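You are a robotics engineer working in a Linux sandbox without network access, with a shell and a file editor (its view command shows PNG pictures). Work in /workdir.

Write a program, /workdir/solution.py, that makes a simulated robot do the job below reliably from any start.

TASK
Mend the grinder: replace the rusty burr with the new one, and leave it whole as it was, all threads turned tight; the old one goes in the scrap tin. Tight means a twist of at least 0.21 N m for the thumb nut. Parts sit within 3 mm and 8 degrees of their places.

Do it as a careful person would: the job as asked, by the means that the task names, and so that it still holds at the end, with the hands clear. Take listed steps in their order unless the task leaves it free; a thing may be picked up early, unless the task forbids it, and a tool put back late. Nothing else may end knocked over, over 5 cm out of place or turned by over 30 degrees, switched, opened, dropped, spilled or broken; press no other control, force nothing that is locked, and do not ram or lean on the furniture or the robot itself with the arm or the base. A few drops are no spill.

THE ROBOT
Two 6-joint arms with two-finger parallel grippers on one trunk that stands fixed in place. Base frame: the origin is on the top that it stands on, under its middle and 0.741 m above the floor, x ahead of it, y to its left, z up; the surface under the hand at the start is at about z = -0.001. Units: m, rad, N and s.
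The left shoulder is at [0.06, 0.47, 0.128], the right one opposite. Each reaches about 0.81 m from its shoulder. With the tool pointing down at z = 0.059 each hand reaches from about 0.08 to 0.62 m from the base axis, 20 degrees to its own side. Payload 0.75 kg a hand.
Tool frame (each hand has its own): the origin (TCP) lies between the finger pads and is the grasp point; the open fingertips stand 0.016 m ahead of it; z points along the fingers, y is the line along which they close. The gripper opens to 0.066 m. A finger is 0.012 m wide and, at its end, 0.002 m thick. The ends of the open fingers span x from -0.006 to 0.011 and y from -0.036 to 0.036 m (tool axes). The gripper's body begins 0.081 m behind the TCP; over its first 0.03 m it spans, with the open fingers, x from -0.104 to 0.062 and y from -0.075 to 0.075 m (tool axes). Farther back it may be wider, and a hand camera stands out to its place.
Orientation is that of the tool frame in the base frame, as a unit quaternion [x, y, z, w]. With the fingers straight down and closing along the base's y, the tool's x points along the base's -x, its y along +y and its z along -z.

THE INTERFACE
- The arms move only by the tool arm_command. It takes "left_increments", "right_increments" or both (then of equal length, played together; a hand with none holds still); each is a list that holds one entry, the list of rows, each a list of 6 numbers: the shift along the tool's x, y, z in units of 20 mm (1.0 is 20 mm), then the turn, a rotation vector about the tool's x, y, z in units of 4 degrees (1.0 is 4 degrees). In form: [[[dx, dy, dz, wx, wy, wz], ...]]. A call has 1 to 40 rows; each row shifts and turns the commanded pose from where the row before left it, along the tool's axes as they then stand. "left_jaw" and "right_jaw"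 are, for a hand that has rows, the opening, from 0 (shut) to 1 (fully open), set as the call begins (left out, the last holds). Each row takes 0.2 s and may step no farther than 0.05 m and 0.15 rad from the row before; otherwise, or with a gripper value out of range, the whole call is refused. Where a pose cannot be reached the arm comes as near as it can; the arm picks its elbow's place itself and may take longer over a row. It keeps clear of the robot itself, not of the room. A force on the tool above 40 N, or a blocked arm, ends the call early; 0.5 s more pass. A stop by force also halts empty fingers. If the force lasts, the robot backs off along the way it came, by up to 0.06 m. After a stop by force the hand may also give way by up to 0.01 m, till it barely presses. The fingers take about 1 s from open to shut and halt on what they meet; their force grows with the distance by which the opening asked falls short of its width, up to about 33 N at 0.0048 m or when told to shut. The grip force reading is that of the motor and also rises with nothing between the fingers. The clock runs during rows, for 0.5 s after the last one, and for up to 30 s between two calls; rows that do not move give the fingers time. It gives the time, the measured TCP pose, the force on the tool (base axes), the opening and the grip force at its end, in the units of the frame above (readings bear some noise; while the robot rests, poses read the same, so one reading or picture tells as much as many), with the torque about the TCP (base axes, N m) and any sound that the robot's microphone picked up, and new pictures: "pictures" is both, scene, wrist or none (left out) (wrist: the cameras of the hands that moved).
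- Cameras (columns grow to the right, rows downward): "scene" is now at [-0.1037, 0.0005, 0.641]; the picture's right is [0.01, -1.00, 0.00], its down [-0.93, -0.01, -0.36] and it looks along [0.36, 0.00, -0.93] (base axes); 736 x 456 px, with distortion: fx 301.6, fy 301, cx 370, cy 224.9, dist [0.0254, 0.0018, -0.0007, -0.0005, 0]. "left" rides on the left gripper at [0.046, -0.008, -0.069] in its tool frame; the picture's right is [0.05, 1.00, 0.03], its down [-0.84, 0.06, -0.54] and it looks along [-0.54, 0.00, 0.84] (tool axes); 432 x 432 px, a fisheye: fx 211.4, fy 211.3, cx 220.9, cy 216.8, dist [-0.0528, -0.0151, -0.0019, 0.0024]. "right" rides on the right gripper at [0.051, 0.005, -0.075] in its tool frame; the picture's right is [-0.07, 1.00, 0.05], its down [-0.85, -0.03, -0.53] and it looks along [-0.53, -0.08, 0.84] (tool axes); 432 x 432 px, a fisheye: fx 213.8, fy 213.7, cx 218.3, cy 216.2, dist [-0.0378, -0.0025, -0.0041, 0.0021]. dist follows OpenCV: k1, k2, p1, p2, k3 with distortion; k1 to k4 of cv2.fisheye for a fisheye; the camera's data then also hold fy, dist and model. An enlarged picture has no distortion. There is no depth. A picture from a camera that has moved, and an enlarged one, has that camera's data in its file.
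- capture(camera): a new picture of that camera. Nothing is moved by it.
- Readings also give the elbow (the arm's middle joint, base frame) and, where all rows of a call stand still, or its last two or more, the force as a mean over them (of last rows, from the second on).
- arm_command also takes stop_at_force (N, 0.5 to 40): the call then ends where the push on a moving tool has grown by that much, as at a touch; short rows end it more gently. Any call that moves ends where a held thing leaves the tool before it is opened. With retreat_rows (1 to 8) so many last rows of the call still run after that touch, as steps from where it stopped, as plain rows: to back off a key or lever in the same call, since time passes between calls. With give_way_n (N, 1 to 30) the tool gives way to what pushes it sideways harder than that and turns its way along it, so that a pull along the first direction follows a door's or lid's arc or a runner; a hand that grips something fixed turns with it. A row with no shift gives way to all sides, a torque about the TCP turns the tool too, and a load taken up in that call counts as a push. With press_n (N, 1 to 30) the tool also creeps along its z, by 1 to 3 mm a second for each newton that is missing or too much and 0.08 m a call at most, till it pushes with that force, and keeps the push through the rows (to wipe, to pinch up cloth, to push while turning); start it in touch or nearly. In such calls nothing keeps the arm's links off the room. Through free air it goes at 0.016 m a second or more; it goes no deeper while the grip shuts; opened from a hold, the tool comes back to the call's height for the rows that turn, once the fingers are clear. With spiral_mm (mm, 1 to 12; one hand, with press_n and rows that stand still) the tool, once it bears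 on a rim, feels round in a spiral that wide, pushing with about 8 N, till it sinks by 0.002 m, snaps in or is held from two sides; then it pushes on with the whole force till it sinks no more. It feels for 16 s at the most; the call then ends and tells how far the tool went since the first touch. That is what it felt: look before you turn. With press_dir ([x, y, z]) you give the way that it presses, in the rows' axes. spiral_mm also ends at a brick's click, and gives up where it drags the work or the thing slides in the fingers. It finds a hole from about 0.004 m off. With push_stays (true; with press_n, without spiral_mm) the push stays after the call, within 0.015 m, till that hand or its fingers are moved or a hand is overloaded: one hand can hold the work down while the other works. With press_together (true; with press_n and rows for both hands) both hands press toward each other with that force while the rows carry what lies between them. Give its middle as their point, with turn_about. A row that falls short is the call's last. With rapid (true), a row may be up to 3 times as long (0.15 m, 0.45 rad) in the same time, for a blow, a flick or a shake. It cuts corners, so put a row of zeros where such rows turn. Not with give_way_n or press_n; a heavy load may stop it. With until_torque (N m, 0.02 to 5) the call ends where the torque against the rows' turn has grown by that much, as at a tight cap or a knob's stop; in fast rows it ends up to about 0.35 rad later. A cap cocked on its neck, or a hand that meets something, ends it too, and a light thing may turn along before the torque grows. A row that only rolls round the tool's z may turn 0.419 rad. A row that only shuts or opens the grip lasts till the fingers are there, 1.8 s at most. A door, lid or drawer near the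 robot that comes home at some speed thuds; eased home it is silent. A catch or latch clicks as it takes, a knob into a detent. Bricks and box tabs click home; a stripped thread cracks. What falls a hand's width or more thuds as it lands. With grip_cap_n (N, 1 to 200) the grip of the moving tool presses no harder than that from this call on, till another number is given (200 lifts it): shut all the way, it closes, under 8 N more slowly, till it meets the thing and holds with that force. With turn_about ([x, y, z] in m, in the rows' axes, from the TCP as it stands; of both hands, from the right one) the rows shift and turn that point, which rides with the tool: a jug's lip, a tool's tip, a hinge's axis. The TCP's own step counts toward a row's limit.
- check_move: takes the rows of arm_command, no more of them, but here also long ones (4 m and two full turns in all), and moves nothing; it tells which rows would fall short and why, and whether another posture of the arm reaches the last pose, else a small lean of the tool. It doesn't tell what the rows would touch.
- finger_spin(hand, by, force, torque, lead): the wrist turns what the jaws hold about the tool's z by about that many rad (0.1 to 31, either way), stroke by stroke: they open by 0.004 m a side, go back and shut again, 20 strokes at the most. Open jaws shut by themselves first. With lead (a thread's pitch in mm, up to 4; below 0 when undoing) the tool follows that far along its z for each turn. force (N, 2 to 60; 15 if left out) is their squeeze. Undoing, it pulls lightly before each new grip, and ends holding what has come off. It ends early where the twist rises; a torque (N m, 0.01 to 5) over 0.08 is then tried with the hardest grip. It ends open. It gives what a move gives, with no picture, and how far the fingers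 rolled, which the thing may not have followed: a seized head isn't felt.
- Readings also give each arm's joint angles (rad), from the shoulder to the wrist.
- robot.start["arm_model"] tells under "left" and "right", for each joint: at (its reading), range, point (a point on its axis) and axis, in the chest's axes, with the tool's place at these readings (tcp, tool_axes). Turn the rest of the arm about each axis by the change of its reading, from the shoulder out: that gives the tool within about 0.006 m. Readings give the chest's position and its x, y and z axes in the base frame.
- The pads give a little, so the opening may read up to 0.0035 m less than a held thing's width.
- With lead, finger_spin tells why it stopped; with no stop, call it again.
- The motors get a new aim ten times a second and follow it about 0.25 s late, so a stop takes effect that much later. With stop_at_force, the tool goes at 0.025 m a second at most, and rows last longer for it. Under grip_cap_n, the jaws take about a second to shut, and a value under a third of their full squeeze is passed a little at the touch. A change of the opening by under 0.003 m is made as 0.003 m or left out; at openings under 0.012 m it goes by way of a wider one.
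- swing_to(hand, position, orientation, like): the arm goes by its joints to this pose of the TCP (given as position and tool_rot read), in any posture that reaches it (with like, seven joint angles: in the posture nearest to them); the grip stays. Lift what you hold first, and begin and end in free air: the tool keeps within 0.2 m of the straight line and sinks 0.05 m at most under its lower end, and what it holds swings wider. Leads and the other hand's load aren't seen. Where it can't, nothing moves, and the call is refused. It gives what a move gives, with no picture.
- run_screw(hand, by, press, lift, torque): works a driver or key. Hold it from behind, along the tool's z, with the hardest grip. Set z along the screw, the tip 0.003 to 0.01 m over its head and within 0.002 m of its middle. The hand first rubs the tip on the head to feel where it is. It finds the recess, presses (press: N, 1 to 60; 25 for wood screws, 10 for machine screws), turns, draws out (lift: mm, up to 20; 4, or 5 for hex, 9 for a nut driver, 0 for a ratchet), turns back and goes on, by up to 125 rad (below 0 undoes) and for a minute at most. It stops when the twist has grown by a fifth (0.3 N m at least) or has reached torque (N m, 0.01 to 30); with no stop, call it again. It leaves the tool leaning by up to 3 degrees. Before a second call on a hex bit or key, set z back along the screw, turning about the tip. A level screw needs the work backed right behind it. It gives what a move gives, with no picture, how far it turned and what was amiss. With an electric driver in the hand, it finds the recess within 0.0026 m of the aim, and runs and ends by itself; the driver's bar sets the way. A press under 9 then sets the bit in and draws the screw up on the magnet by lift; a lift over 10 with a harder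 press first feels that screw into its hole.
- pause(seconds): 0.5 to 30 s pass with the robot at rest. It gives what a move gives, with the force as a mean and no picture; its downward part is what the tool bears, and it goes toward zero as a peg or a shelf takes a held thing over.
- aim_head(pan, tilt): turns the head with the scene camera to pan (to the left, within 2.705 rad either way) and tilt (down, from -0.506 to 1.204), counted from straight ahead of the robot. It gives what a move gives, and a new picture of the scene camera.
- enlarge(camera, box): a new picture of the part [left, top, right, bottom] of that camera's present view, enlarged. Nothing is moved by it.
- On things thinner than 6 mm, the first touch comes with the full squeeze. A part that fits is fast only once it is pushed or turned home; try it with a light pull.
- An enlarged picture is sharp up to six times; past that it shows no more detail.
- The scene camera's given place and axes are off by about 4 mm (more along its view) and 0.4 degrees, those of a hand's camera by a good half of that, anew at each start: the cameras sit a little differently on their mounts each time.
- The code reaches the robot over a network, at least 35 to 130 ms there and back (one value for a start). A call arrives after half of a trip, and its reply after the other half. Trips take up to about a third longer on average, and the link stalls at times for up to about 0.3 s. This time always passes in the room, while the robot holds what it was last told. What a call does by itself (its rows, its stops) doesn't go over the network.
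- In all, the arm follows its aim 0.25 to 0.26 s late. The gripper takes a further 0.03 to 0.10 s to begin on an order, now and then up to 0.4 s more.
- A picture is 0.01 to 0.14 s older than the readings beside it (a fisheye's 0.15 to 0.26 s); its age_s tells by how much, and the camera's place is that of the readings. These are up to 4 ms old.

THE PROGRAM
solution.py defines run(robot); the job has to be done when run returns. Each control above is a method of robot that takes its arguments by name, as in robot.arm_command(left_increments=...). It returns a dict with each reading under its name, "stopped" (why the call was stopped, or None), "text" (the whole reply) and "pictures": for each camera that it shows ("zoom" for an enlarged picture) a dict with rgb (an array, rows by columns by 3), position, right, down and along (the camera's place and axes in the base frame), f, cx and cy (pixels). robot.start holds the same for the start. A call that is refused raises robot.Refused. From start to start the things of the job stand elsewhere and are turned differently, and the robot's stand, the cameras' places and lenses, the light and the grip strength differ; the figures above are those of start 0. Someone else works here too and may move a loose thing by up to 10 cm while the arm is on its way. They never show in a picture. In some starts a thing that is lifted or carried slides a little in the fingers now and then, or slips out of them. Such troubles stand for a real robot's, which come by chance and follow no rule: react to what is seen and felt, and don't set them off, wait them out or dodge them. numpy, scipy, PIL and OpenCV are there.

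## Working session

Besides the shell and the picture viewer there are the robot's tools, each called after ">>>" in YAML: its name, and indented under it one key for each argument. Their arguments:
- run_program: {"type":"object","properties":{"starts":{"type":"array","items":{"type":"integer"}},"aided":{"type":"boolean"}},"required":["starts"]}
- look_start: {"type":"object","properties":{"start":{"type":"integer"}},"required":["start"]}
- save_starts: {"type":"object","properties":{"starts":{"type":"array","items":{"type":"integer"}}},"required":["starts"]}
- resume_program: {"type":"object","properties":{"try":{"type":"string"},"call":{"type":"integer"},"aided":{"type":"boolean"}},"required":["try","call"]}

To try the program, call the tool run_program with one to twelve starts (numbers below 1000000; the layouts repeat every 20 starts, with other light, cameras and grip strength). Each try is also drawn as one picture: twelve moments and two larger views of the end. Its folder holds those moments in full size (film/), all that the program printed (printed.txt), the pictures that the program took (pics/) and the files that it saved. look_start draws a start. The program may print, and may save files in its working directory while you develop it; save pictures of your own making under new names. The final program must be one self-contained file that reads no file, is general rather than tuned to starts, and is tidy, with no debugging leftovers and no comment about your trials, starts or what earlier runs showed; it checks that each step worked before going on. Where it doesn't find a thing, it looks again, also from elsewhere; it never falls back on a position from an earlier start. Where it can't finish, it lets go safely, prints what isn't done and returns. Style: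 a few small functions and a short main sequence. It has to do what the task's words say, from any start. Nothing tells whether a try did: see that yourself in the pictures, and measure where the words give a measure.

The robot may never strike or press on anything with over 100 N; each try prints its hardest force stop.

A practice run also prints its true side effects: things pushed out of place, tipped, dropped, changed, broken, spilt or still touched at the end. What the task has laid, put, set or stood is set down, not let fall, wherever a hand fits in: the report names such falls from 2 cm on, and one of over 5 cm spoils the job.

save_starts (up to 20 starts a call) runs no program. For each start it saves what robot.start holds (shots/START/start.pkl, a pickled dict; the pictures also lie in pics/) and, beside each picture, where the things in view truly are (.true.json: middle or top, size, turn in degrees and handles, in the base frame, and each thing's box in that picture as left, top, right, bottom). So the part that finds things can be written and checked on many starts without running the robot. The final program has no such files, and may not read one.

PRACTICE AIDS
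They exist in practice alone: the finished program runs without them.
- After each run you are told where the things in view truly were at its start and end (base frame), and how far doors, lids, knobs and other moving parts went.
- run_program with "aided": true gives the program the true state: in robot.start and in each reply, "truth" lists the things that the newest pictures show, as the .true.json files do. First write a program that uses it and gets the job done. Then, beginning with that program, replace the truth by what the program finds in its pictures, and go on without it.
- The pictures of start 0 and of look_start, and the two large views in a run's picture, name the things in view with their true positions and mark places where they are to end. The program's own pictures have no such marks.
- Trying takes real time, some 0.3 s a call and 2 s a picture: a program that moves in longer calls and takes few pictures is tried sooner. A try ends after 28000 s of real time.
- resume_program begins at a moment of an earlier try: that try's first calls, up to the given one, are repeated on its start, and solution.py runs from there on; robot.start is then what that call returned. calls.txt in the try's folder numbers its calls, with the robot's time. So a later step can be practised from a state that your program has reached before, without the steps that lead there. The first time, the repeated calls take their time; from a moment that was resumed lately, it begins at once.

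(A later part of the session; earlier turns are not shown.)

>>> run_program:
  starts: [2]
  aided: true

```text
start 2: the program ran to its end; ended at 352 s after 226 calls; force stops 0; side effects: none; picture: runs/012_start2/film.png
truly, at the start (base frame, m): new burr middle [0.142, -0.187, 0.021], turned 61.0 degrees; brass hopper middle [0.168, -0.074, 0.113], turned -89.0 degrees; grinder handle middle [0.168, -0.107, 0.17], turned -89.0 degrees; thumb nut middle [0.168, -0.074, 0.172], turned -89.0 degrees; rusty burr middle [0.168, -0.074, 0.096], turned -89.0 degrees; scrap tin top [0.103, 0.155, 0.003], turned -85.0 degrees; leaflet middle [0.468, -0.273, 0.131], turned -93.0 degrees
truly, at the end (base frame, m): new burr middle [0.142, -0.187, 0.021], turned 61.0 degrees; brass hopper middle [0.168, -0.074, 0.113], turned -89.0 degrees; grinder handle middle [-0.001, -0.09, 0.012], turned 2.0 degrees; thumb nut middle [0.0, -0.195, 0.013], turned 8.0 degrees; rusty burr middle [0.168, -0.074, 0.096], turned -89.0 degrees; scrap tin top [0.103, 0.155, 0.003], turned -85.0 degrees; scrap tin middle [0.103, 0.155, 0.013], turned -85.0 degrees
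[c226] the crank did not stay where it was put
real 339s cpu 30s
```

```bash
cd /workdir/runs/012_start2 && head -5 calls.txt | cut -c1-200; grep -v TRUE dev.log | cut -c1-230 | awk 'NR<12 || (NR>22 && NR<85)'
```

```text
1 1.2 s aim_head
2 2.2 s arm_command
3 3.3 s pause
4 3.4 s enlarge
5 5.8 s arm_command
c0 t0 l  (297.2,469.9,338.6|h0.1 t0.1,1.6) H F[0 0 0] M-0.05 w65.9 
c0 t0 r  (286.4,-302.3,342.3|h0.1 t-0.5,1.4) H F[0 0 0] M-0.03 w65.9 
c2 t2 l play<move<travel (271.5,470.0,310.0|h0.1 t0.1,0.2) H F[5 1 6] M0.03 w65.9 
c3 t3 l rest<look<calibrate (271.3,470.0,308.7|h0.1 t0.1,0.2) H F[5 0 6] M0.01 w65.9 
  FIT1 c4 calibrate<survey ? 0.99 (1.2,1.5,1.7|h-0.0 t-0.0,0.0)
c5 t6 r play<move<travel (270.4,-469.4,309.0|h0.0 t0.1,0.6) H F[5 0 5] M-0.04 w65.9 
c6 t7 r rest<look<calibrate (270.4,-469.4,308.7|h0.0 t0.2,0.6) H F[4 0 5] M-0.04 w65.9 
  FIT2 c7 calibrate<survey ? 0.96 (-3.7,-1.7,0.5|h0.1 t-0.0,-0.1)
  FIT3 c9 find_grinder<survey ? 0.77 (1.1,-0.4,1.5|h-0.0 t0.1,0.1)
  FIT4 c9 fit_grinder<find_grinder<survey base 0.74 (0.1,-0.0,0.1|h1.5 t0.1,0.0) burr 0.84 (0.1,-0.1,0.1|h1.6 t0.1,-0.0) hopper 0.88 (0.1,-0.2,0.1|h2.0 t0.1,0.1) crank 0.31 (0.1,-0.2,-0.1|h2.5 t0.1,-0.5) nut 0.90 (0.1,-0.3,-0.7|h1
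  FIT5 c9 fit_grinder<find_grinder<survey base 0.58 (0.0,-0.0,-0.0|h-0.1 t0.1,0.0) burr 0.87 (0.0,-0.2,-0.0|h-0.1 t0.1,0.0) hopper 0.85 (0.1,-0.3,-0.0|h1.1 t0.1,0.1) crank 0.28 (-0.0,-0.3,-0.4|h0.0 t0.1,0.1) nut 0.90 (-0.1,-0.3,-0
  FIT17 c9 fit_grinder<find_grinder<survey base 0.61 (0.1,0.1,-0.2|h0.0 t0.0,0.1) burr 0.92 (0.2,0.1,-0.2|h0.1 t0.1,0.2) hopper 0.87 (0.3,0.1,-0.1|h0.8 t-0.0,0.2) crank 0.30 (0.3,-0.0,-0.5|h-0.6 t0.2,1.2) nut 0.90 (0.4,-0.0,-1.0|h
  FIT18 c9 fit_grinder<find_grinder<survey base 0.60 (0.1,0.0,-0.1|h1.5 t0.1,0.1) burr 0.84 (0.2,-0.1,-0.1|h1.5 t0.1,0.1) hopper 0.88 (0.3,-0.1,-0.1|h-0.4 t0.0,0.2) crank 0.30 (0.2,-0.1,-0.4|h2.3 t0.0,-0.0) nut 0.90 (0.2,-0.2,-0.8
  FIT19 c11 sight<find<survey tin 0.94 (3.9,-1.7,-9.7|h5.0 t0.9,0.5)
  FIT20 c11 sight<find<survey tin 0.89 (1.1,-3.7,-13.2|h-24.3 t0.2,0.5)
  FIT21 c11 sight<find<survey tin 0.24 (-19.1,-3.6,3.5|h29.0 t-0.1,-0.3)
  FIT22 c11 sight<find<survey tin 0.57 (-14.8,11.5,3.3|h5.1 t0.7,-0.6)
  FIT23 c11 sight<find<survey tin 0.31 (-15.2,14.6,4.4|h-24.9 t-0.0,-0.3)
  FIT24 c11 sight<find<survey tin 0.49 (-2.9,-0.1,-0.8|h26.0 t-0.1,-0.0)
c12 t33 r play<move<travel (157.6,-118.7,236.9|h74.4 t-1.5,-5.0) H(43.1,-11.7,235.7|h163.1 t-1.5,-5.0) F[-2 -6 -3] M-0.02 w65.9 
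c13 t34 r rest<look<locate (157.6,-118.4,237.1|h74.4 t-1.5,-5.0) H(42.8,-11.7,235.9|h163.1 t-1.5,-5.0) F[-2 -7 -4] M0.00 w65.9 
  FIT25 c14 fit_grinder<locate<face_grinder base 0.79 (18.1,-2.1,-8.9|h-2.4 t-1.3,-2.6) burr 0.94 (14.9,-0.2,-9.1|h-2.4 t-1.3,-2.6) hopper 0.95 (14.8,0.1,-9.1|h-0.7 t-1.2,-2.5) crank 0.69 (11.3,1.8,-9.9|h-1.9 t-0.9,-2.0) nut 0.82 
c15 t36 r play<open<come_down_to_nut (155.0,-110.1,244.1|h77.1 t-2.0,-8.0) H(34.4,-14.1,242.9|h165.7 t-2.0,-8.0) F[-2 -6 -5] M0.03 w46.0 
c16 t37 r play<move<travel (168.2,-75.9,207.5|h74.9 t-0.1,-0.3) H(0.5,-0.1,206.3|h163.5 t-0.1,-0.3) F[-3 -9 -5] M0.02 w46.0 
c17 t38 r rest<look<locate (168.2,-75.7,207.5|h74.9 t-0.1,-0.3) H(0.3,-0.1,206.3|h163.5 t-0.1,-0.3) F[-2 -9 -5] M-0.03 w46.0 
  FIT26 c18 fit_grinder<locate<come_down_to_nut base 0.93 (1.3,1.5,1.1|h-0.2 t0.1,-0.2) burr 0.65 (1.0,1.4,1.1|h-0.2 t0.1,-0.2) hopper 0.97 (1.0,1.5,1.2|h-1.2 t0.2,-0.1) crank 0.81 (0.6,1.2,0.6|h0.0 t0.6,0.1) nut 0.90 (0.7,1.3,1.1
c19 t40 r play<move<lower (168.6,-72.7,192.3|h74.6 t0.1,-0.5) H(-2.7,0.3,191.1|h163.2 t0.1,-0.5) F[-1  1  4] M-0.01 w46.0 
c20 t41 r play<move<lower (168.7,-75.0,188.6|h74.7 t0.4,0.1) H(-0.4,0.4,187.4|h163.3 t0.4,0.1) F[0 2 3] M-0.02 w46.0 
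c21 t42 r play<move<lower (168.6,-75.6,184.3|h74.7 t0.4,0.3) H(0.2,0.3,183.1|h163.3 t0.4,0.3) F[0 2 4] M0.02 w46.0 
c22 t42 r play<move<lower (168.8,-76.0,182.8|h74.7 t0.4,0.3) H(0.6,0.5,181.6|h163.3 t0.4,0.3) F[1 2 3] M0.06 w46.0 
c23 t43 r play<move<lower (168.2,-75.5,179.9|h74.6 t0.4,0.3) H(0.1,-0.1,178.7|h163.2 t0.4,0.3) F[1 0 5] M0.04 w46.0 
c24 t44 r play<move<lower (168.4,-74.8,178.5|h74.5 t0.4,0.3) H(-0.6,0.1,177.3|h163.1 t0.4,0.3) F[1 1 3] M0.03 w46.0 
c25 t45 r play<move<lower (168.1,-75.5,175.2|h74.6 t0.3,0.4) H(0.1,-0.2,173.9|h163.2 t0.3,0.4) F[0 3 4] M0.02 w46.0 
c26 t49 r play<move<grip_nut (168.6,-76.1,172.6|h-82.3 t-0.5,-0.4) H(0.7,0.3,171.4|h6.3 t-0.5,-0.4) F[ 0 -1 -1] M0.01 w46.0 
c27 t50 r rest<look<locate (168.5,-76.2,172.6|h-82.3 t-0.5,-0.4) H(0.8,0.2,171.4|h6.3 t-0.5,-0.4) F[ 0  0 -1] M0.02 w46.0 
  FIT27 c28 fit_grinder<locate<grip_nut base 0.76 (-2.2,1.1,0.2|h0.2 t0.2,0.5) burr 0.36 (-1.5,0.8,0.2|h0.2 t0.2,0.5) hopper 0.94 (-1.4,0.9,0.3|h-0.2 t0.2,0.4) crank 0.84 (-1.1,0.6,-0.3|h-0.1 t0.4,1.2) nut 0.90 (-0.7,0.4,0.1|h-0.5
c29 t52 r play<move<settle (168.0,-77.2,173.9|h-66.9 t-1.0,-0.8) H(1.8,-0.3,172.6|h21.7 t-1.0,-0.8) F[-2 -5 -3] M-0.03 w46.0 
c30 t53 r play<move<settle (168.4,-75.8,176.0|h-66.5 t-0.7,-0.5) H(0.4,0.1,174.8|h22.1 t-0.7,-0.5) F[ 0 -2 -2] M-0.02 w46.0 
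c31 t54 r play<move<settle (169.0,-73.1,176.0|h-66.1 t-0.3,0.0) H(-2.2,0.8,174.8|h22.5 t-0.3,0.0) F[3 8 2] M0.01 w46.0 
c32 t55 r play<move<settle (167.7,-73.8,175.3|h-66.2 t0.1,0.2) H(-1.6,-0.5,174.1|h22.4 t0.1,0.2) F[ 4 11  2] M-0.02 w46.0 
c33 t56 r play<move<settle (167.6,-75.7,175.5|h-66.2 t-0.0,-0.2) H(0.2,-0.7,174.3|h22.4 t-0.0,-0.2) F[ 1  4 -2] M0.00 w46.0 
c34 t56 r play<move<settle (167.2,-76.7,175.6|h-66.2 t-0.1,-0.4) H(1.3,-1.1,174.4|h22.4 t-0.1,-0.4) F[ 0  3 -2] M-0.03 w46.0 
c35 t57 r play<move<settle (168.5,-77.0,175.5|h-66.1 t0.1,-0.6) H(1.6,0.1,174.2|h22.5 t0.1,-0.6) F[ 0  0 -5] M0.01 w46.0 
c36 t58 r play<move<settle (169.5,-76.0,176.2|h-66.4 t0.5,-0.5) H(0.6,1.2,174.9|h22.3 t0.5,-0.5) F[ 2  4 -1] M0.01 w46.0 
c37 t59 r play<close<grip_nut (167.9,-75.4,177.0|h-66.2 t0.4,-0.3) H(-0.1,-0.4,175.8|h22.4 t0.4,-0.3) F[ 0  1 -1] M0.03 w28.1 
c38 t67 r play<move<turn_nut (168.4,-75.5,178.1|h-128.5 t-0.3,-0.0) P(0.4,0.1,165.8|h-62.5 t-0.6,0.5) F[-2 -5 -2] M-0.04 w28.1 
c39 t69 r play<open<unscrew (168.2,-75.5,178.1|h-128.5 t-0.3,-0.0) H(0.1,-0.1,176.8|h-39.9 t-0.3,-0.0) F[ 0  0 -1] M-0.01 w46.0 
c40 t78 r play<move<grip_nut (170.8,-72.4,184.2|h-82.4 t0.9,0.6) H(-3.0,2.5,183.0|h6.3 t0.9,0.6) F[-1 -2 -1] M0.00 w46.0 
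c41 t79 r rest<look<locate (170.8,-72.4,184.2|h-82.4 t0.9,0.6) H(-3.0,2.5,183.0|h6.3 t0.9,0.6) F[-1 -1 -1] M0.05 w46.0 
  FIT28 c42 fit_grinder<locate<grip_nut base 0.88 (0.1,0.1,-0.2|h0.2 t0.0,-0.0) burr 0.45 (0.1,0.1,-0.2|h0.2 t0.1,0.0) hopper 0.96 (0.2,0.1,-0.2|h-0.1 t0.1,-0.0) crank 0.77 (-0.2,0.0,-0.7|h-0.1 t-0.2,2.9) nut 0.87 (0.0,0.1,-0.1|h0
c43 t80 r play<move<settle (168.8,-74.5,181.0|h-83.4 t0.2,0.1) H(-0.9,0.6,179.8|h5.2 t0.2,0.1) F[1 4 2] M0.01 w46.0 
c44 t81 r play<move<settle (168.3,-76.2,177.0|h-83.5 t0.1,-0.3) H(0.8,0.0,175.8|h5.2 t0.1,-0.3) F[2 4 3] M0.00 w46.0 
c45 t82 r play<move<settle (168.0,-76.2,176.9|h-83.5 t0.0,-0.2) H(0.8,-0.3,175.7|h5.2 t0.0,-0.2) F[1 4 3] M0.02 w46.0 
c46 t82 r play<move<settle (168.0,-76.1,176.9|h-83.5 t0.0,-0.2) H(0.7,-0.3,175.7|h5.2 t0.0,-0.2) F[-1 -2 -1] M0.02 w46.0 
c47 t83 r play<move<settle (167.8,-74.9,176.9|h-83.4 t-0.1,0.3) H(-0.5,-0.5,175.6|h5.2 t-0.1,0.3) F[0 4 3] M0.02 w46.0 
c48 t84 r play<close<grip_nut (168.2,-74.9,176.9|h-83.4 t-0.1,0.3) H(-0.5,-0.1,175.6|h5.3 t-0.1,0.3) F[ 0  0 -1] M-0.01 w28.1 
c49 t93 r play<move<turn_nut (169.2,-75.2,177.7|h-128.5 t0.1,0.3) P(0.2,0.7,166.7|h-107.4 t-0.3,0.5) F[1 0 6] M-0.06 w28.1 
c50 t95 r play<open<unscrew (169.0,-75.1,177.7|h-128.2 t0.1,0.2) H(-0.3,0.8,176.5|h-39.6 t0.1,0.2) F[-1 -1 -1] M-0.01 w46.0 
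c51 t103 r play<move<grip_nut (167.5,-73.7,177.3|h-81.8 t0.3,0.5) H(-1.7,-0.7,176.0|h6.8 t0.3,0.5) F[1 3 1] M0.02 w46.0 
c52 t104 r rest<look<locate (167.5,-73.7,177.3|h-81.8 t0.3,0.5) H(-1.7,-0.7,176.0|h6.8 t0.3,0.5) F[1 3 0] M0.04 w46.0 
  FIT29 c53 fit_grinder<locate<grip_nut base 0.87 (-0.0,0.3,0.0|h0.0 t0.1,0.0) burr 0.44 (0.0,0.2,0.0|h0.0 t0.1,0.0) hopper 0.96 (0.1,0.2,0.1|h-0.1 t0.1,0.0) crank 0.79 (-0.1,0.0,-0.7|h0.1 t0.3,4.2) nut 0.88 (-0.1,0.1,0.2|h0.1 t-0
c54 t106 r play<move<settle (167.7,-75.0,177.2|h-83.7 t0.2,0.0) H(-0.5,-0.6,176.0|h4.9 t0.2,0.0) F[2 6 2] M0.04 w46.0 
c55 t107 r play<move<settle (168.0,-76.7,177.2|h-83.6 t0.2,-0.5) H(1.3,-0.3,176.0|h5.0 t0.2,-0.5) F[ 1  0 -1] M-0.02 w46.0 
c56 t107 r play<move<settle (167.8,-77.3,178.6|h-83.5 t0.3,-0.7) H(1.9,-0.5,177.4|h5.1 t0.3,-0.7) F[-2 -6 -4] M-0.04 w46.0 
c57 t108 r play<move<settle (168.3,-75.7,178.8|h-83.3 t0.4,-0.3) H(0.3,0.0,177.6|h5.3 t0.4,-0.3) F[ 1  1 -1] M0.00 w46.0 
c58 t109 r play<close<grip_nut (168.2,-75.6,178.8|h-83.4 t0.4,-0.3) H(0.2,-0.1,177.6|h5.2 t0.4,-0.3) F[-1 -4  0] M0.02 w28.1 
c59 t118 r play<move<turn_nut (168.5,-75.8,179.7|h-128.4 t0.0,-0.2) P(0.3,0.3,167.8|h-152.3 t-0.5,-0.5) F[-1 -4  3] M-0.07 w28.1 
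c60 t120 r play<open<unscrew (169.0,-75.9,179.7|h-128.4 t0.1,-0.2) H(0.5,0.7,178.5|h-39.8 t0.1,-0.2) F[0 1 0] M0.02 w46.0 
c61 t128 r play<move<grip_nut (166.8,-72.2,179.8|h-82.0 t0.4,0.6) H(-3.2,-1.4,178.5|h6.6 t0.4,0.6) F[ 0 -4 -2] M0.01 w46.0 
c62 t129 r rest<look<locate (166.8,-72.2,179.8|h-82.0 t0.4,0.6) H(-3.2,-1.4,178.5|h6.6 t0.4,0.6) F[ 0 -4 -2] M0.02 w46.0 
  FIT30 c63 fit_grinder<locate<grip_nut base 0.86 (-0.0,-0.4,-0.2|h0.1 t-0.1,-0.0) burr 0.47 (-0.1,-0.3,-0.2|h0.1 t-0.1,-0.0) hopper 0.94 (0.0,-0.3,-0.2|h-0.0 t-0.1,-0.1) crank 0.87 (-0.3,-0.2,-0.7|h0.0 t0.3,0.7) nut 0.88 (0.1,0.1
c64 t130 r play<move<settle (167.1,-75.9,180.2|h-83.6 t0.5,-0.3) H(0.5,-1.2,179.0|h5.1 t0.5,-0.3) F[-2 -8 -4] M0.03 w46.0 
c65 t131 r play<move<settle (166.9,-75.8,180.6|h-83.6 t0.4,-0.4) H(0.4,-1.4,179.4|h5.1 t0.4,-0.4) F[-2 -8 -4] M-0.02 w46.0 
```

View /workdir/runs/012_start2/film.png

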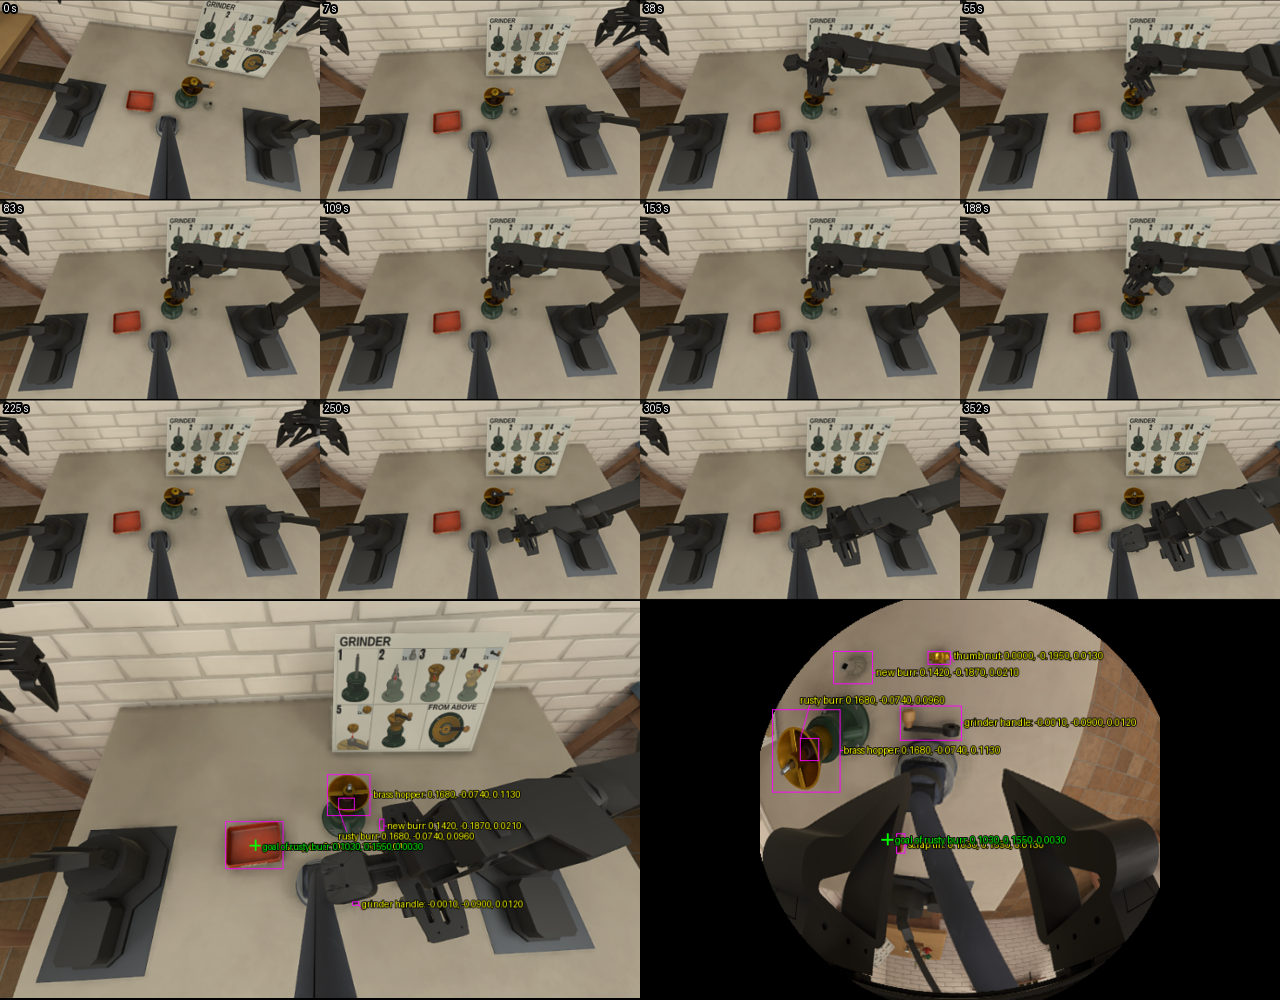

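```bash
cd /workdir/dev; wc -l p1.py p2.py p3.py p4.py log.py dv.py; cat p1.py
```

```text
  265 p1.py
   57 p2.py
  185 p3.py
  373 p4.py
   60 log.py
   33 dv.py
  973 total
"""Mends the grinder: takes off nut, crank and hopper, swaps the rusty burr for the new one and builds it up again.

Every thing is found by fitting the edges of its shape to pictures. Poses are 4 x 4 matrices in the table's frame:
the robot's base frame, as the scene camera tells it.
"""
import cv2
import numpy as np
from numpy.linalg import inv, norm
from scipy.linalg import block_diag
from scipy.spatial import ConvexHull
from scipy.spatial.transform import Rotation

MM, DEG = 0.001, np.pi / 180
X, Y, Z = np.eye(3)


class Trouble(Exception):
    """A step did not work."""


# ---------------------------------------------------------------- poses

def pose(position=(0, 0, 0), turn=(0, 0, 0)):
    T = np.eye(4)
    T[:3, :3], T[:3, 3] = Rotation.from_rotvec(turn).as_matrix(), position
    return T


def step(v):
    return pose(v[:3], v[3:])


def unstep(T):
    return np.r_[T[:3, 3], Rotation.from_matrix(T[:3, :3]).as_rotvec()]


def apply(T, points):
    return np.asarray(points) @ T[:3, :3].T + T[:3, 3]


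def unit(v):
    return v / (norm(v, axis=-1, keepdims=True) + 1e-12)


def raised(T, height):
    return pose(height * Z) @ T


def heading(T):
    """The turn about the vertical that is left when a pose is tipped upright."""
    return np.arctan2(T[1, 0] - T[0, 1], T[0, 0] + T[1, 1])


def wrap(angle, period=2 * np.pi):
    return (angle + period / 2) % period - period / 2


def spread(mm, degrees):
    """The covariance of a step with these deviations along and about its axes."""
    return np.diag(np.r_[np.broadcast_to(mm, 3) * MM, np.broadcast_to(degrees, 3) * DEG] ** 2)


def shared(frame, covariance, poses):
    """The joint covariance of the steps of poses that ride on a frame whose own step has this covariance."""
    links = [inv(T) @ frame for T in poses]
    A = np.vstack([np.block([[L[:3, :3], np.cross(L[:3, 3], L[:3, :3].T).T], [np.zeros((3, 3)), L[:3, :3]]]) for L in links])
    return A @ covariance @ A.T


# ---------------------------------------------------------------- shapes (given in mm)

class Lathe:
    """A turned solid with a closed (radius, height) outline. The corners in `rings` show as circles, the sides in
    `limbs` as silhouettes; `lobes` makes its outermost radius wave eight times round."""

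    def __init__(self, outline, rings, limbs=(), at=(0, 0, 0), turn=(0, 0, 0), lobes=0):
        self.outline, self.pose = np.array(outline) * MM, pose(np.array(at) * MM, np.radians(turn))
        self.rings, self.limbs, self.lobes = rings, limbs, lobes * MM
        corners = np.minimum(self.outline, (self.outline[:, 0].max() - self.lobes, 1))
        section = cv2.fillPoly(np.zeros((800, 300), np.uint8), [np.int32(np.round(corners * 4000)) + (0, 2)], 1)
        self.section = cv2.erode(section, np.ones((5, 5), np.uint8))

    def holds(self, points):
        p = apply(inv(self.pose), points) * 4000
        row, column = np.clip(p[..., 2] + 2.5, 0, 799), np.minimum(np.hypot(p[..., 0], p[..., 1]) + 0.5, 299)
        return self.section[row.astype(int), column.astype(int)] > 0

    def edges(self, eye):
        for r, z in self.outline[list(self.rings)]:
            a = np.linspace(0, 2 * np.pi, 64 if self.lobes else int(24 + r / MM * 1.6), endpoint=False) + [[0], [1e-3]]
            r = r + self.lobes * np.cos(8 * a) * (r == self.outline[:, 0].max())
            points, ahead = apply(self.pose, np.stack([r * np.cos(a), r * np.sin(a), 0 * a + z], -1))
            yield points, unit(ahead - points)
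        x, y, h = apply(inv(self.pose), eye)
        for i in self.limbs:
            (r0, z0), (r1, z1) = self.outline[i:i + 2]
            cosine = (r0 + (r1 - r0) * (h - z0) / (z1 - z0)) / np.hypot(x, y)
            for a in np.arctan2(y, x) + np.array([1, -1]) * np.arccos(cosine) if abs(cosine) < 0.95 else ():
                out = np.array([np.cos(a), np.sin(a), 0])
                yield line(*apply(self.pose, [r0 * out + z0 * Z, r1 * out + z1 * Z]))


class Hull:
    """The convex solid round some corners; `paths` lists the runs of corners whose sides show."""

    def __init__(self, corners, paths=(), solid=True):
        self.corners, self.paths = np.array(corners) * MM, paths
        self.faces = np.unique(ConvexHull(self.corners).equations.round(6), axis=0) if solid else np.array([[0, 0, 0, 1]])

    def holds(self, points):
        return np.all(points @ self.faces[:, :3].T + self.faces[:, 3] < -0.3 * MM, axis=-1)

    def edges(self, eye):
        return (line(*self.corners[[a, b]]) for path in self.paths for a, b in zip(path, path[1:]))


def box(low, high, paths=(), solid=True):
    """Corners 0 to 3 run round its top, the first two along x; 4 to 7 lie under them."""
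    (x0, y0, z0), (x1, y1, z1) = low, high
    return Hull([(x, y, z) for z in (z1, z0) for x, y in ((x0, y0), (x1, y0), (x1, y1), (x0, y1))], paths, solid)


def square(half, height):
    return box((-half, -half, height), (half, half, height), [(0, 1, 2, 3, 0)], solid=False)


def line(a, b):
    n = int(5 + norm(b - a) / (4 * MM))
    return a + np.outer((np.arange(n) + 0.5) / n, b - a), np.tile(unit(b - a), (n, 1))


def all_edges(shape, eye):
    """Points on the edges of a list of solids, and the tangents there."""
    return [np.vstack(column) for column in zip(*(edge for solid in shape for edge in solid.edges(eye)))]


# ---------------------------------------------------------------- fitting shapes to pictures

class View:
    """A picture; `pose` is that of its camera (right, down, along), `blinds` the (shape, pose) pairs that hide things."""

    def __init__(self, picture, camera=None, blinds=()):
        self.rgb, self.blinds = np.ascontiguousarray(picture['rgb'][..., :3]), list(blinds)
        self.size = np.array(self.rgb.shape[1::-1])
        self.f = np.array([picture['f'], picture.get('fy', picture['f'])])
        self.centre = np.array([picture['cx'], picture['cy']])
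        self.dist, self.fisheye = np.array(picture.get('dist', np.zeros(5)), float), picture.get('model') == 'fisheye'
        axes = Rotation.from_matrix(np.array([picture[k] for k in ('right', 'down', 'along')]).T)
        self.pose = pose(picture['position'], axes.as_rotvec()) if camera is None else camera
        self.tones = cv2.GaussianBlur(self.rgb.astype(np.float32) + 25, (0, 0), 0.8)
        self.maps = {}

    def project(self, points):
        p, k = apply(inv(self.pose), points), self.dist
        if self.fisheye:
            r = np.hypot(p[..., 0], p[..., 1])[..., None] + 1e-12
            t = np.arctan2(r, p[..., 2:])
            return self.centre + self.f * p[..., :2] / r * t * np.polyval([*k[3::-1], 1], t * t)
        q = p[..., :2] / np.maximum(p[..., 2:], 1e-3)
        rr = np.minimum(np.sum(q * q, -1, keepdims=True), 3)
        q = q * (1 + k[0] * rr + k[1] * rr * rr + 2 * (q @ k[3:1:-1])[..., None]) + rr * k[3:1:-1]
        return self.centre + self.f * q

    def shows(self, pixels, margin=3):
        inside = np.all((pixels > margin) & (pixels < self.size - 1 - margin), axis=-1)
        return inside & (norm(pixels - self.centre, axis=-1) < self.size[0] / 2 - margin) if self.fisheye else inside

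    def sample(self, image, pixels):
        pixels = pixels.astype(np.float32)
        return cv2.remap(image, pixels[..., 0], pixels[..., 1], cv2.INTER_LINEAR, borderMode=cv2.BORDER_REPLICATE)

    def outline(self, shape, T, others=()):
        """The points and tangents of a shape's edges that are in sight, in its own frame."""
        eye = self.pose[:3, 3]
        points, tangents = all_edges(shape, apply(inv(T), eye))
        placed = apply(T, points)
        seen = self.shows(self.project(placed))
        depths = np.minimum(np.cumsum(np.linspace(0.001, 0.004, 80)), norm(eye - placed, axis=1)[:, None])
        rays = placed[:, None] + unit(eye - placed)[:, None] * depths[..., None]
        for blind, B in [(shape, T), *others, *self.blinds]:
            for solid in blind:
                seen[seen] = ~solid.holds(apply(inv(B), rays[seen])).any(1)
        return points[seen], tangents[seen]

    def edge_terms(self, points, tangents, T):
        """Their pixels, normals and the pixels' change with a small step of the pose."""
        pixels = self.project(apply(T, points))
        normals = unit(self.project(apply(T, points + 1e-5 * tangents)) - pixels)[:, ::-1] * (1, -1)
        slopes = np.stack([self.project(apply(T @ step(d), points)) - pixels for d in np.eye(6) * 1e-5], -1) / 1e-5
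        return pixels, normals, slopes

    def edge_support(self, pixels, normals, slack):
        """How sure it is that an edge with that normal runs within `slack` pixels of each pixel."""
        if slack not in self.maps:
            gx, gy = (cv2.Sobel(self.tones, cv2.CV_32F, *d) / 8 / self.tones for d in ((1, 0), (0, 1)))
            xx, yy, xy = ((a * b).sum(2) for a, b in ((gx, gx), (gy, gy), (gx, gy)))
            contrast, angle = np.hypot(xx - yy, 2 * xy), np.arctan2(2 * xy, xx - yy)
            maps = (contrast / (contrast + 0.003) * np.maximum(np.cos(angle - k * np.pi / 4), 0) ** 2 for k in range(8))
            disc = cv2.getStructuringElement(cv2.MORPH_ELLIPSE, (2 * (slack // 2) + 1,) * 2)
            self.maps[slack] = np.array([cv2.GaussianBlur(cv2.dilate(np.float32(m), disc), (0, 0), slack / 2) for m in maps])
        u, v = np.moveaxis(np.clip(pixels + 0.5, 0, self.size - 1).astype(int), -1, 0)
        return self.maps[slack][np.round(np.arctan2(normals[:, 1], normals[:, 0]) / np.pi * 8).astype(int) % 8, v, u]

    def edge_offsets(self, pixels, normals, reach):
        """How far along its normal each pixel is from the likeliest edge, and that edge's weight."""
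        s = np.arange(-reach - 3, reach + 4.0)
        rays = pixels[:, None] + normals[:, None] * s[:, None]
        profile = sum(self.sample(self.tones, rays + k * normals[:, None, ::-1] * (1, -1)) for k in range(-2, 3)) / 5
        slope = (profile[:, 2:] - profile[:, :-2]) / 2
        g, contrast = norm(slope, axis=2), norm(slope / profile[:, 1:-1], axis=2)[:, 1:-1]
        before, peak, after = g[:, :-2], g[:, 1:-1], g[:, 2:]
        weight = contrast ** 2 / (contrast ** 2 + 0.04 ** 2) * ((peak >= before) & (peak > after) & (contrast > 0.015))
        where = s[2:-2] + 0.5 * (after - before) / np.maximum(2 * peak - before - after, 1e-6)
        best = np.arange(len(g)), np.argmax(weight * np.exp(-(s[2:-2] / reach) ** 2), axis=1)
        return np.clip(where[best], -99, 99), weight[best]


def outlines(view, shapes, poses):
    bodies = list(zip(shapes, poses))
    return [view.outline(*body, bodies[:i] + bodies[i + 1:]) for i, body in enumerate(bodies)]


def joint_terms(view, edges, poses):
    pixels, normals, slopes = zip(*(view.edge_terms(*edge, T) for edge, T in zip(edges, poses)))
    slopes = block_diag(*(s.reshape(-1, 6) for s in slopes)).reshape(-1, 2, 6 * len(poses))
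    return np.vstack(pixels), np.vstack(normals), slopes


def stepped(poses, steps):
    return [T @ step(d) for T, d in zip(poses, steps.reshape(-1, 6))]


def search(view, shapes, poses, prior):
    """The poses, within the covariance `prior` of those given, whose edges lie best on those of the picture."""
    rng = np.random.default_rng(0)
    pixels, normals, slopes = joint_terms(view, outlines(view, shapes, poses), poses)
    mean, cloud = np.zeros(len(prior)), prior
    for _ in range(6 if len(pixels) else 0):
        steps = rng.multivariate_normal(mean, cloud, 1200)
        moves = np.float32(steps @ slopes.reshape(-1, len(prior)).T).reshape(len(steps), -1, 2)
        support = view.edge_support(pixels + moves, normals, int(np.clip(moves.std(0).mean() / 3 + 0.5, 2, 10)))
        elite = steps[np.argsort(0.002 * np.sum(steps @ inv(prior) * steps, 1) - support.mean(1))[:40]]
        mean, cloud = elite[:10].mean(0), 1.3 * np.cov(elite.T) + 0.02 * cloud
    return stepped(poses, mean)


def fit(view, shapes, guesses, prior):
    """Fits shapes to a picture together; gives their poses and, for each, the share of its edges that were found."""
    poses, firmness = search(view, shapes, guesses, prior), inv(prior)
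    for reaches in ((6, 4, 3), (3, 2, 2)):
        edges = outlines(view, shapes, poses)
        counts = np.array([len(points) for points, _ in edges])
        if not counts.any():
            return guesses, np.zeros(len(shapes))
        for reach in reaches:
            pixels, normals, slopes = joint_terms(view, edges, poses)
            offset, weight = view.edge_offsets(pixels, normals, reach)
            J, d = np.einsum('ni,nij->nj', normals, slopes), np.zeros(len(prior))
            back = np.concatenate([unstep(inv(T) @ guess) for T, guess in zip(poses, guesses)])
            for _ in range(4):
                w = weight / (1 + ((offset - J @ d) / (0.4 * reach)) ** 2) ** 2 / 4
                d = np.linalg.solve(J.T * w @ J + firmness, J.T @ (w * offset) + firmness @ back)
            poses = stepped(poses, d)
    found = (np.abs(offset - J @ d) < 1.5) * np.minimum(2 * weight, 1)
    return poses, np.bincount(np.repeat(np.arange(len(shapes)), counts), found, len(shapes)) / np.maximum(counts, 30)
```

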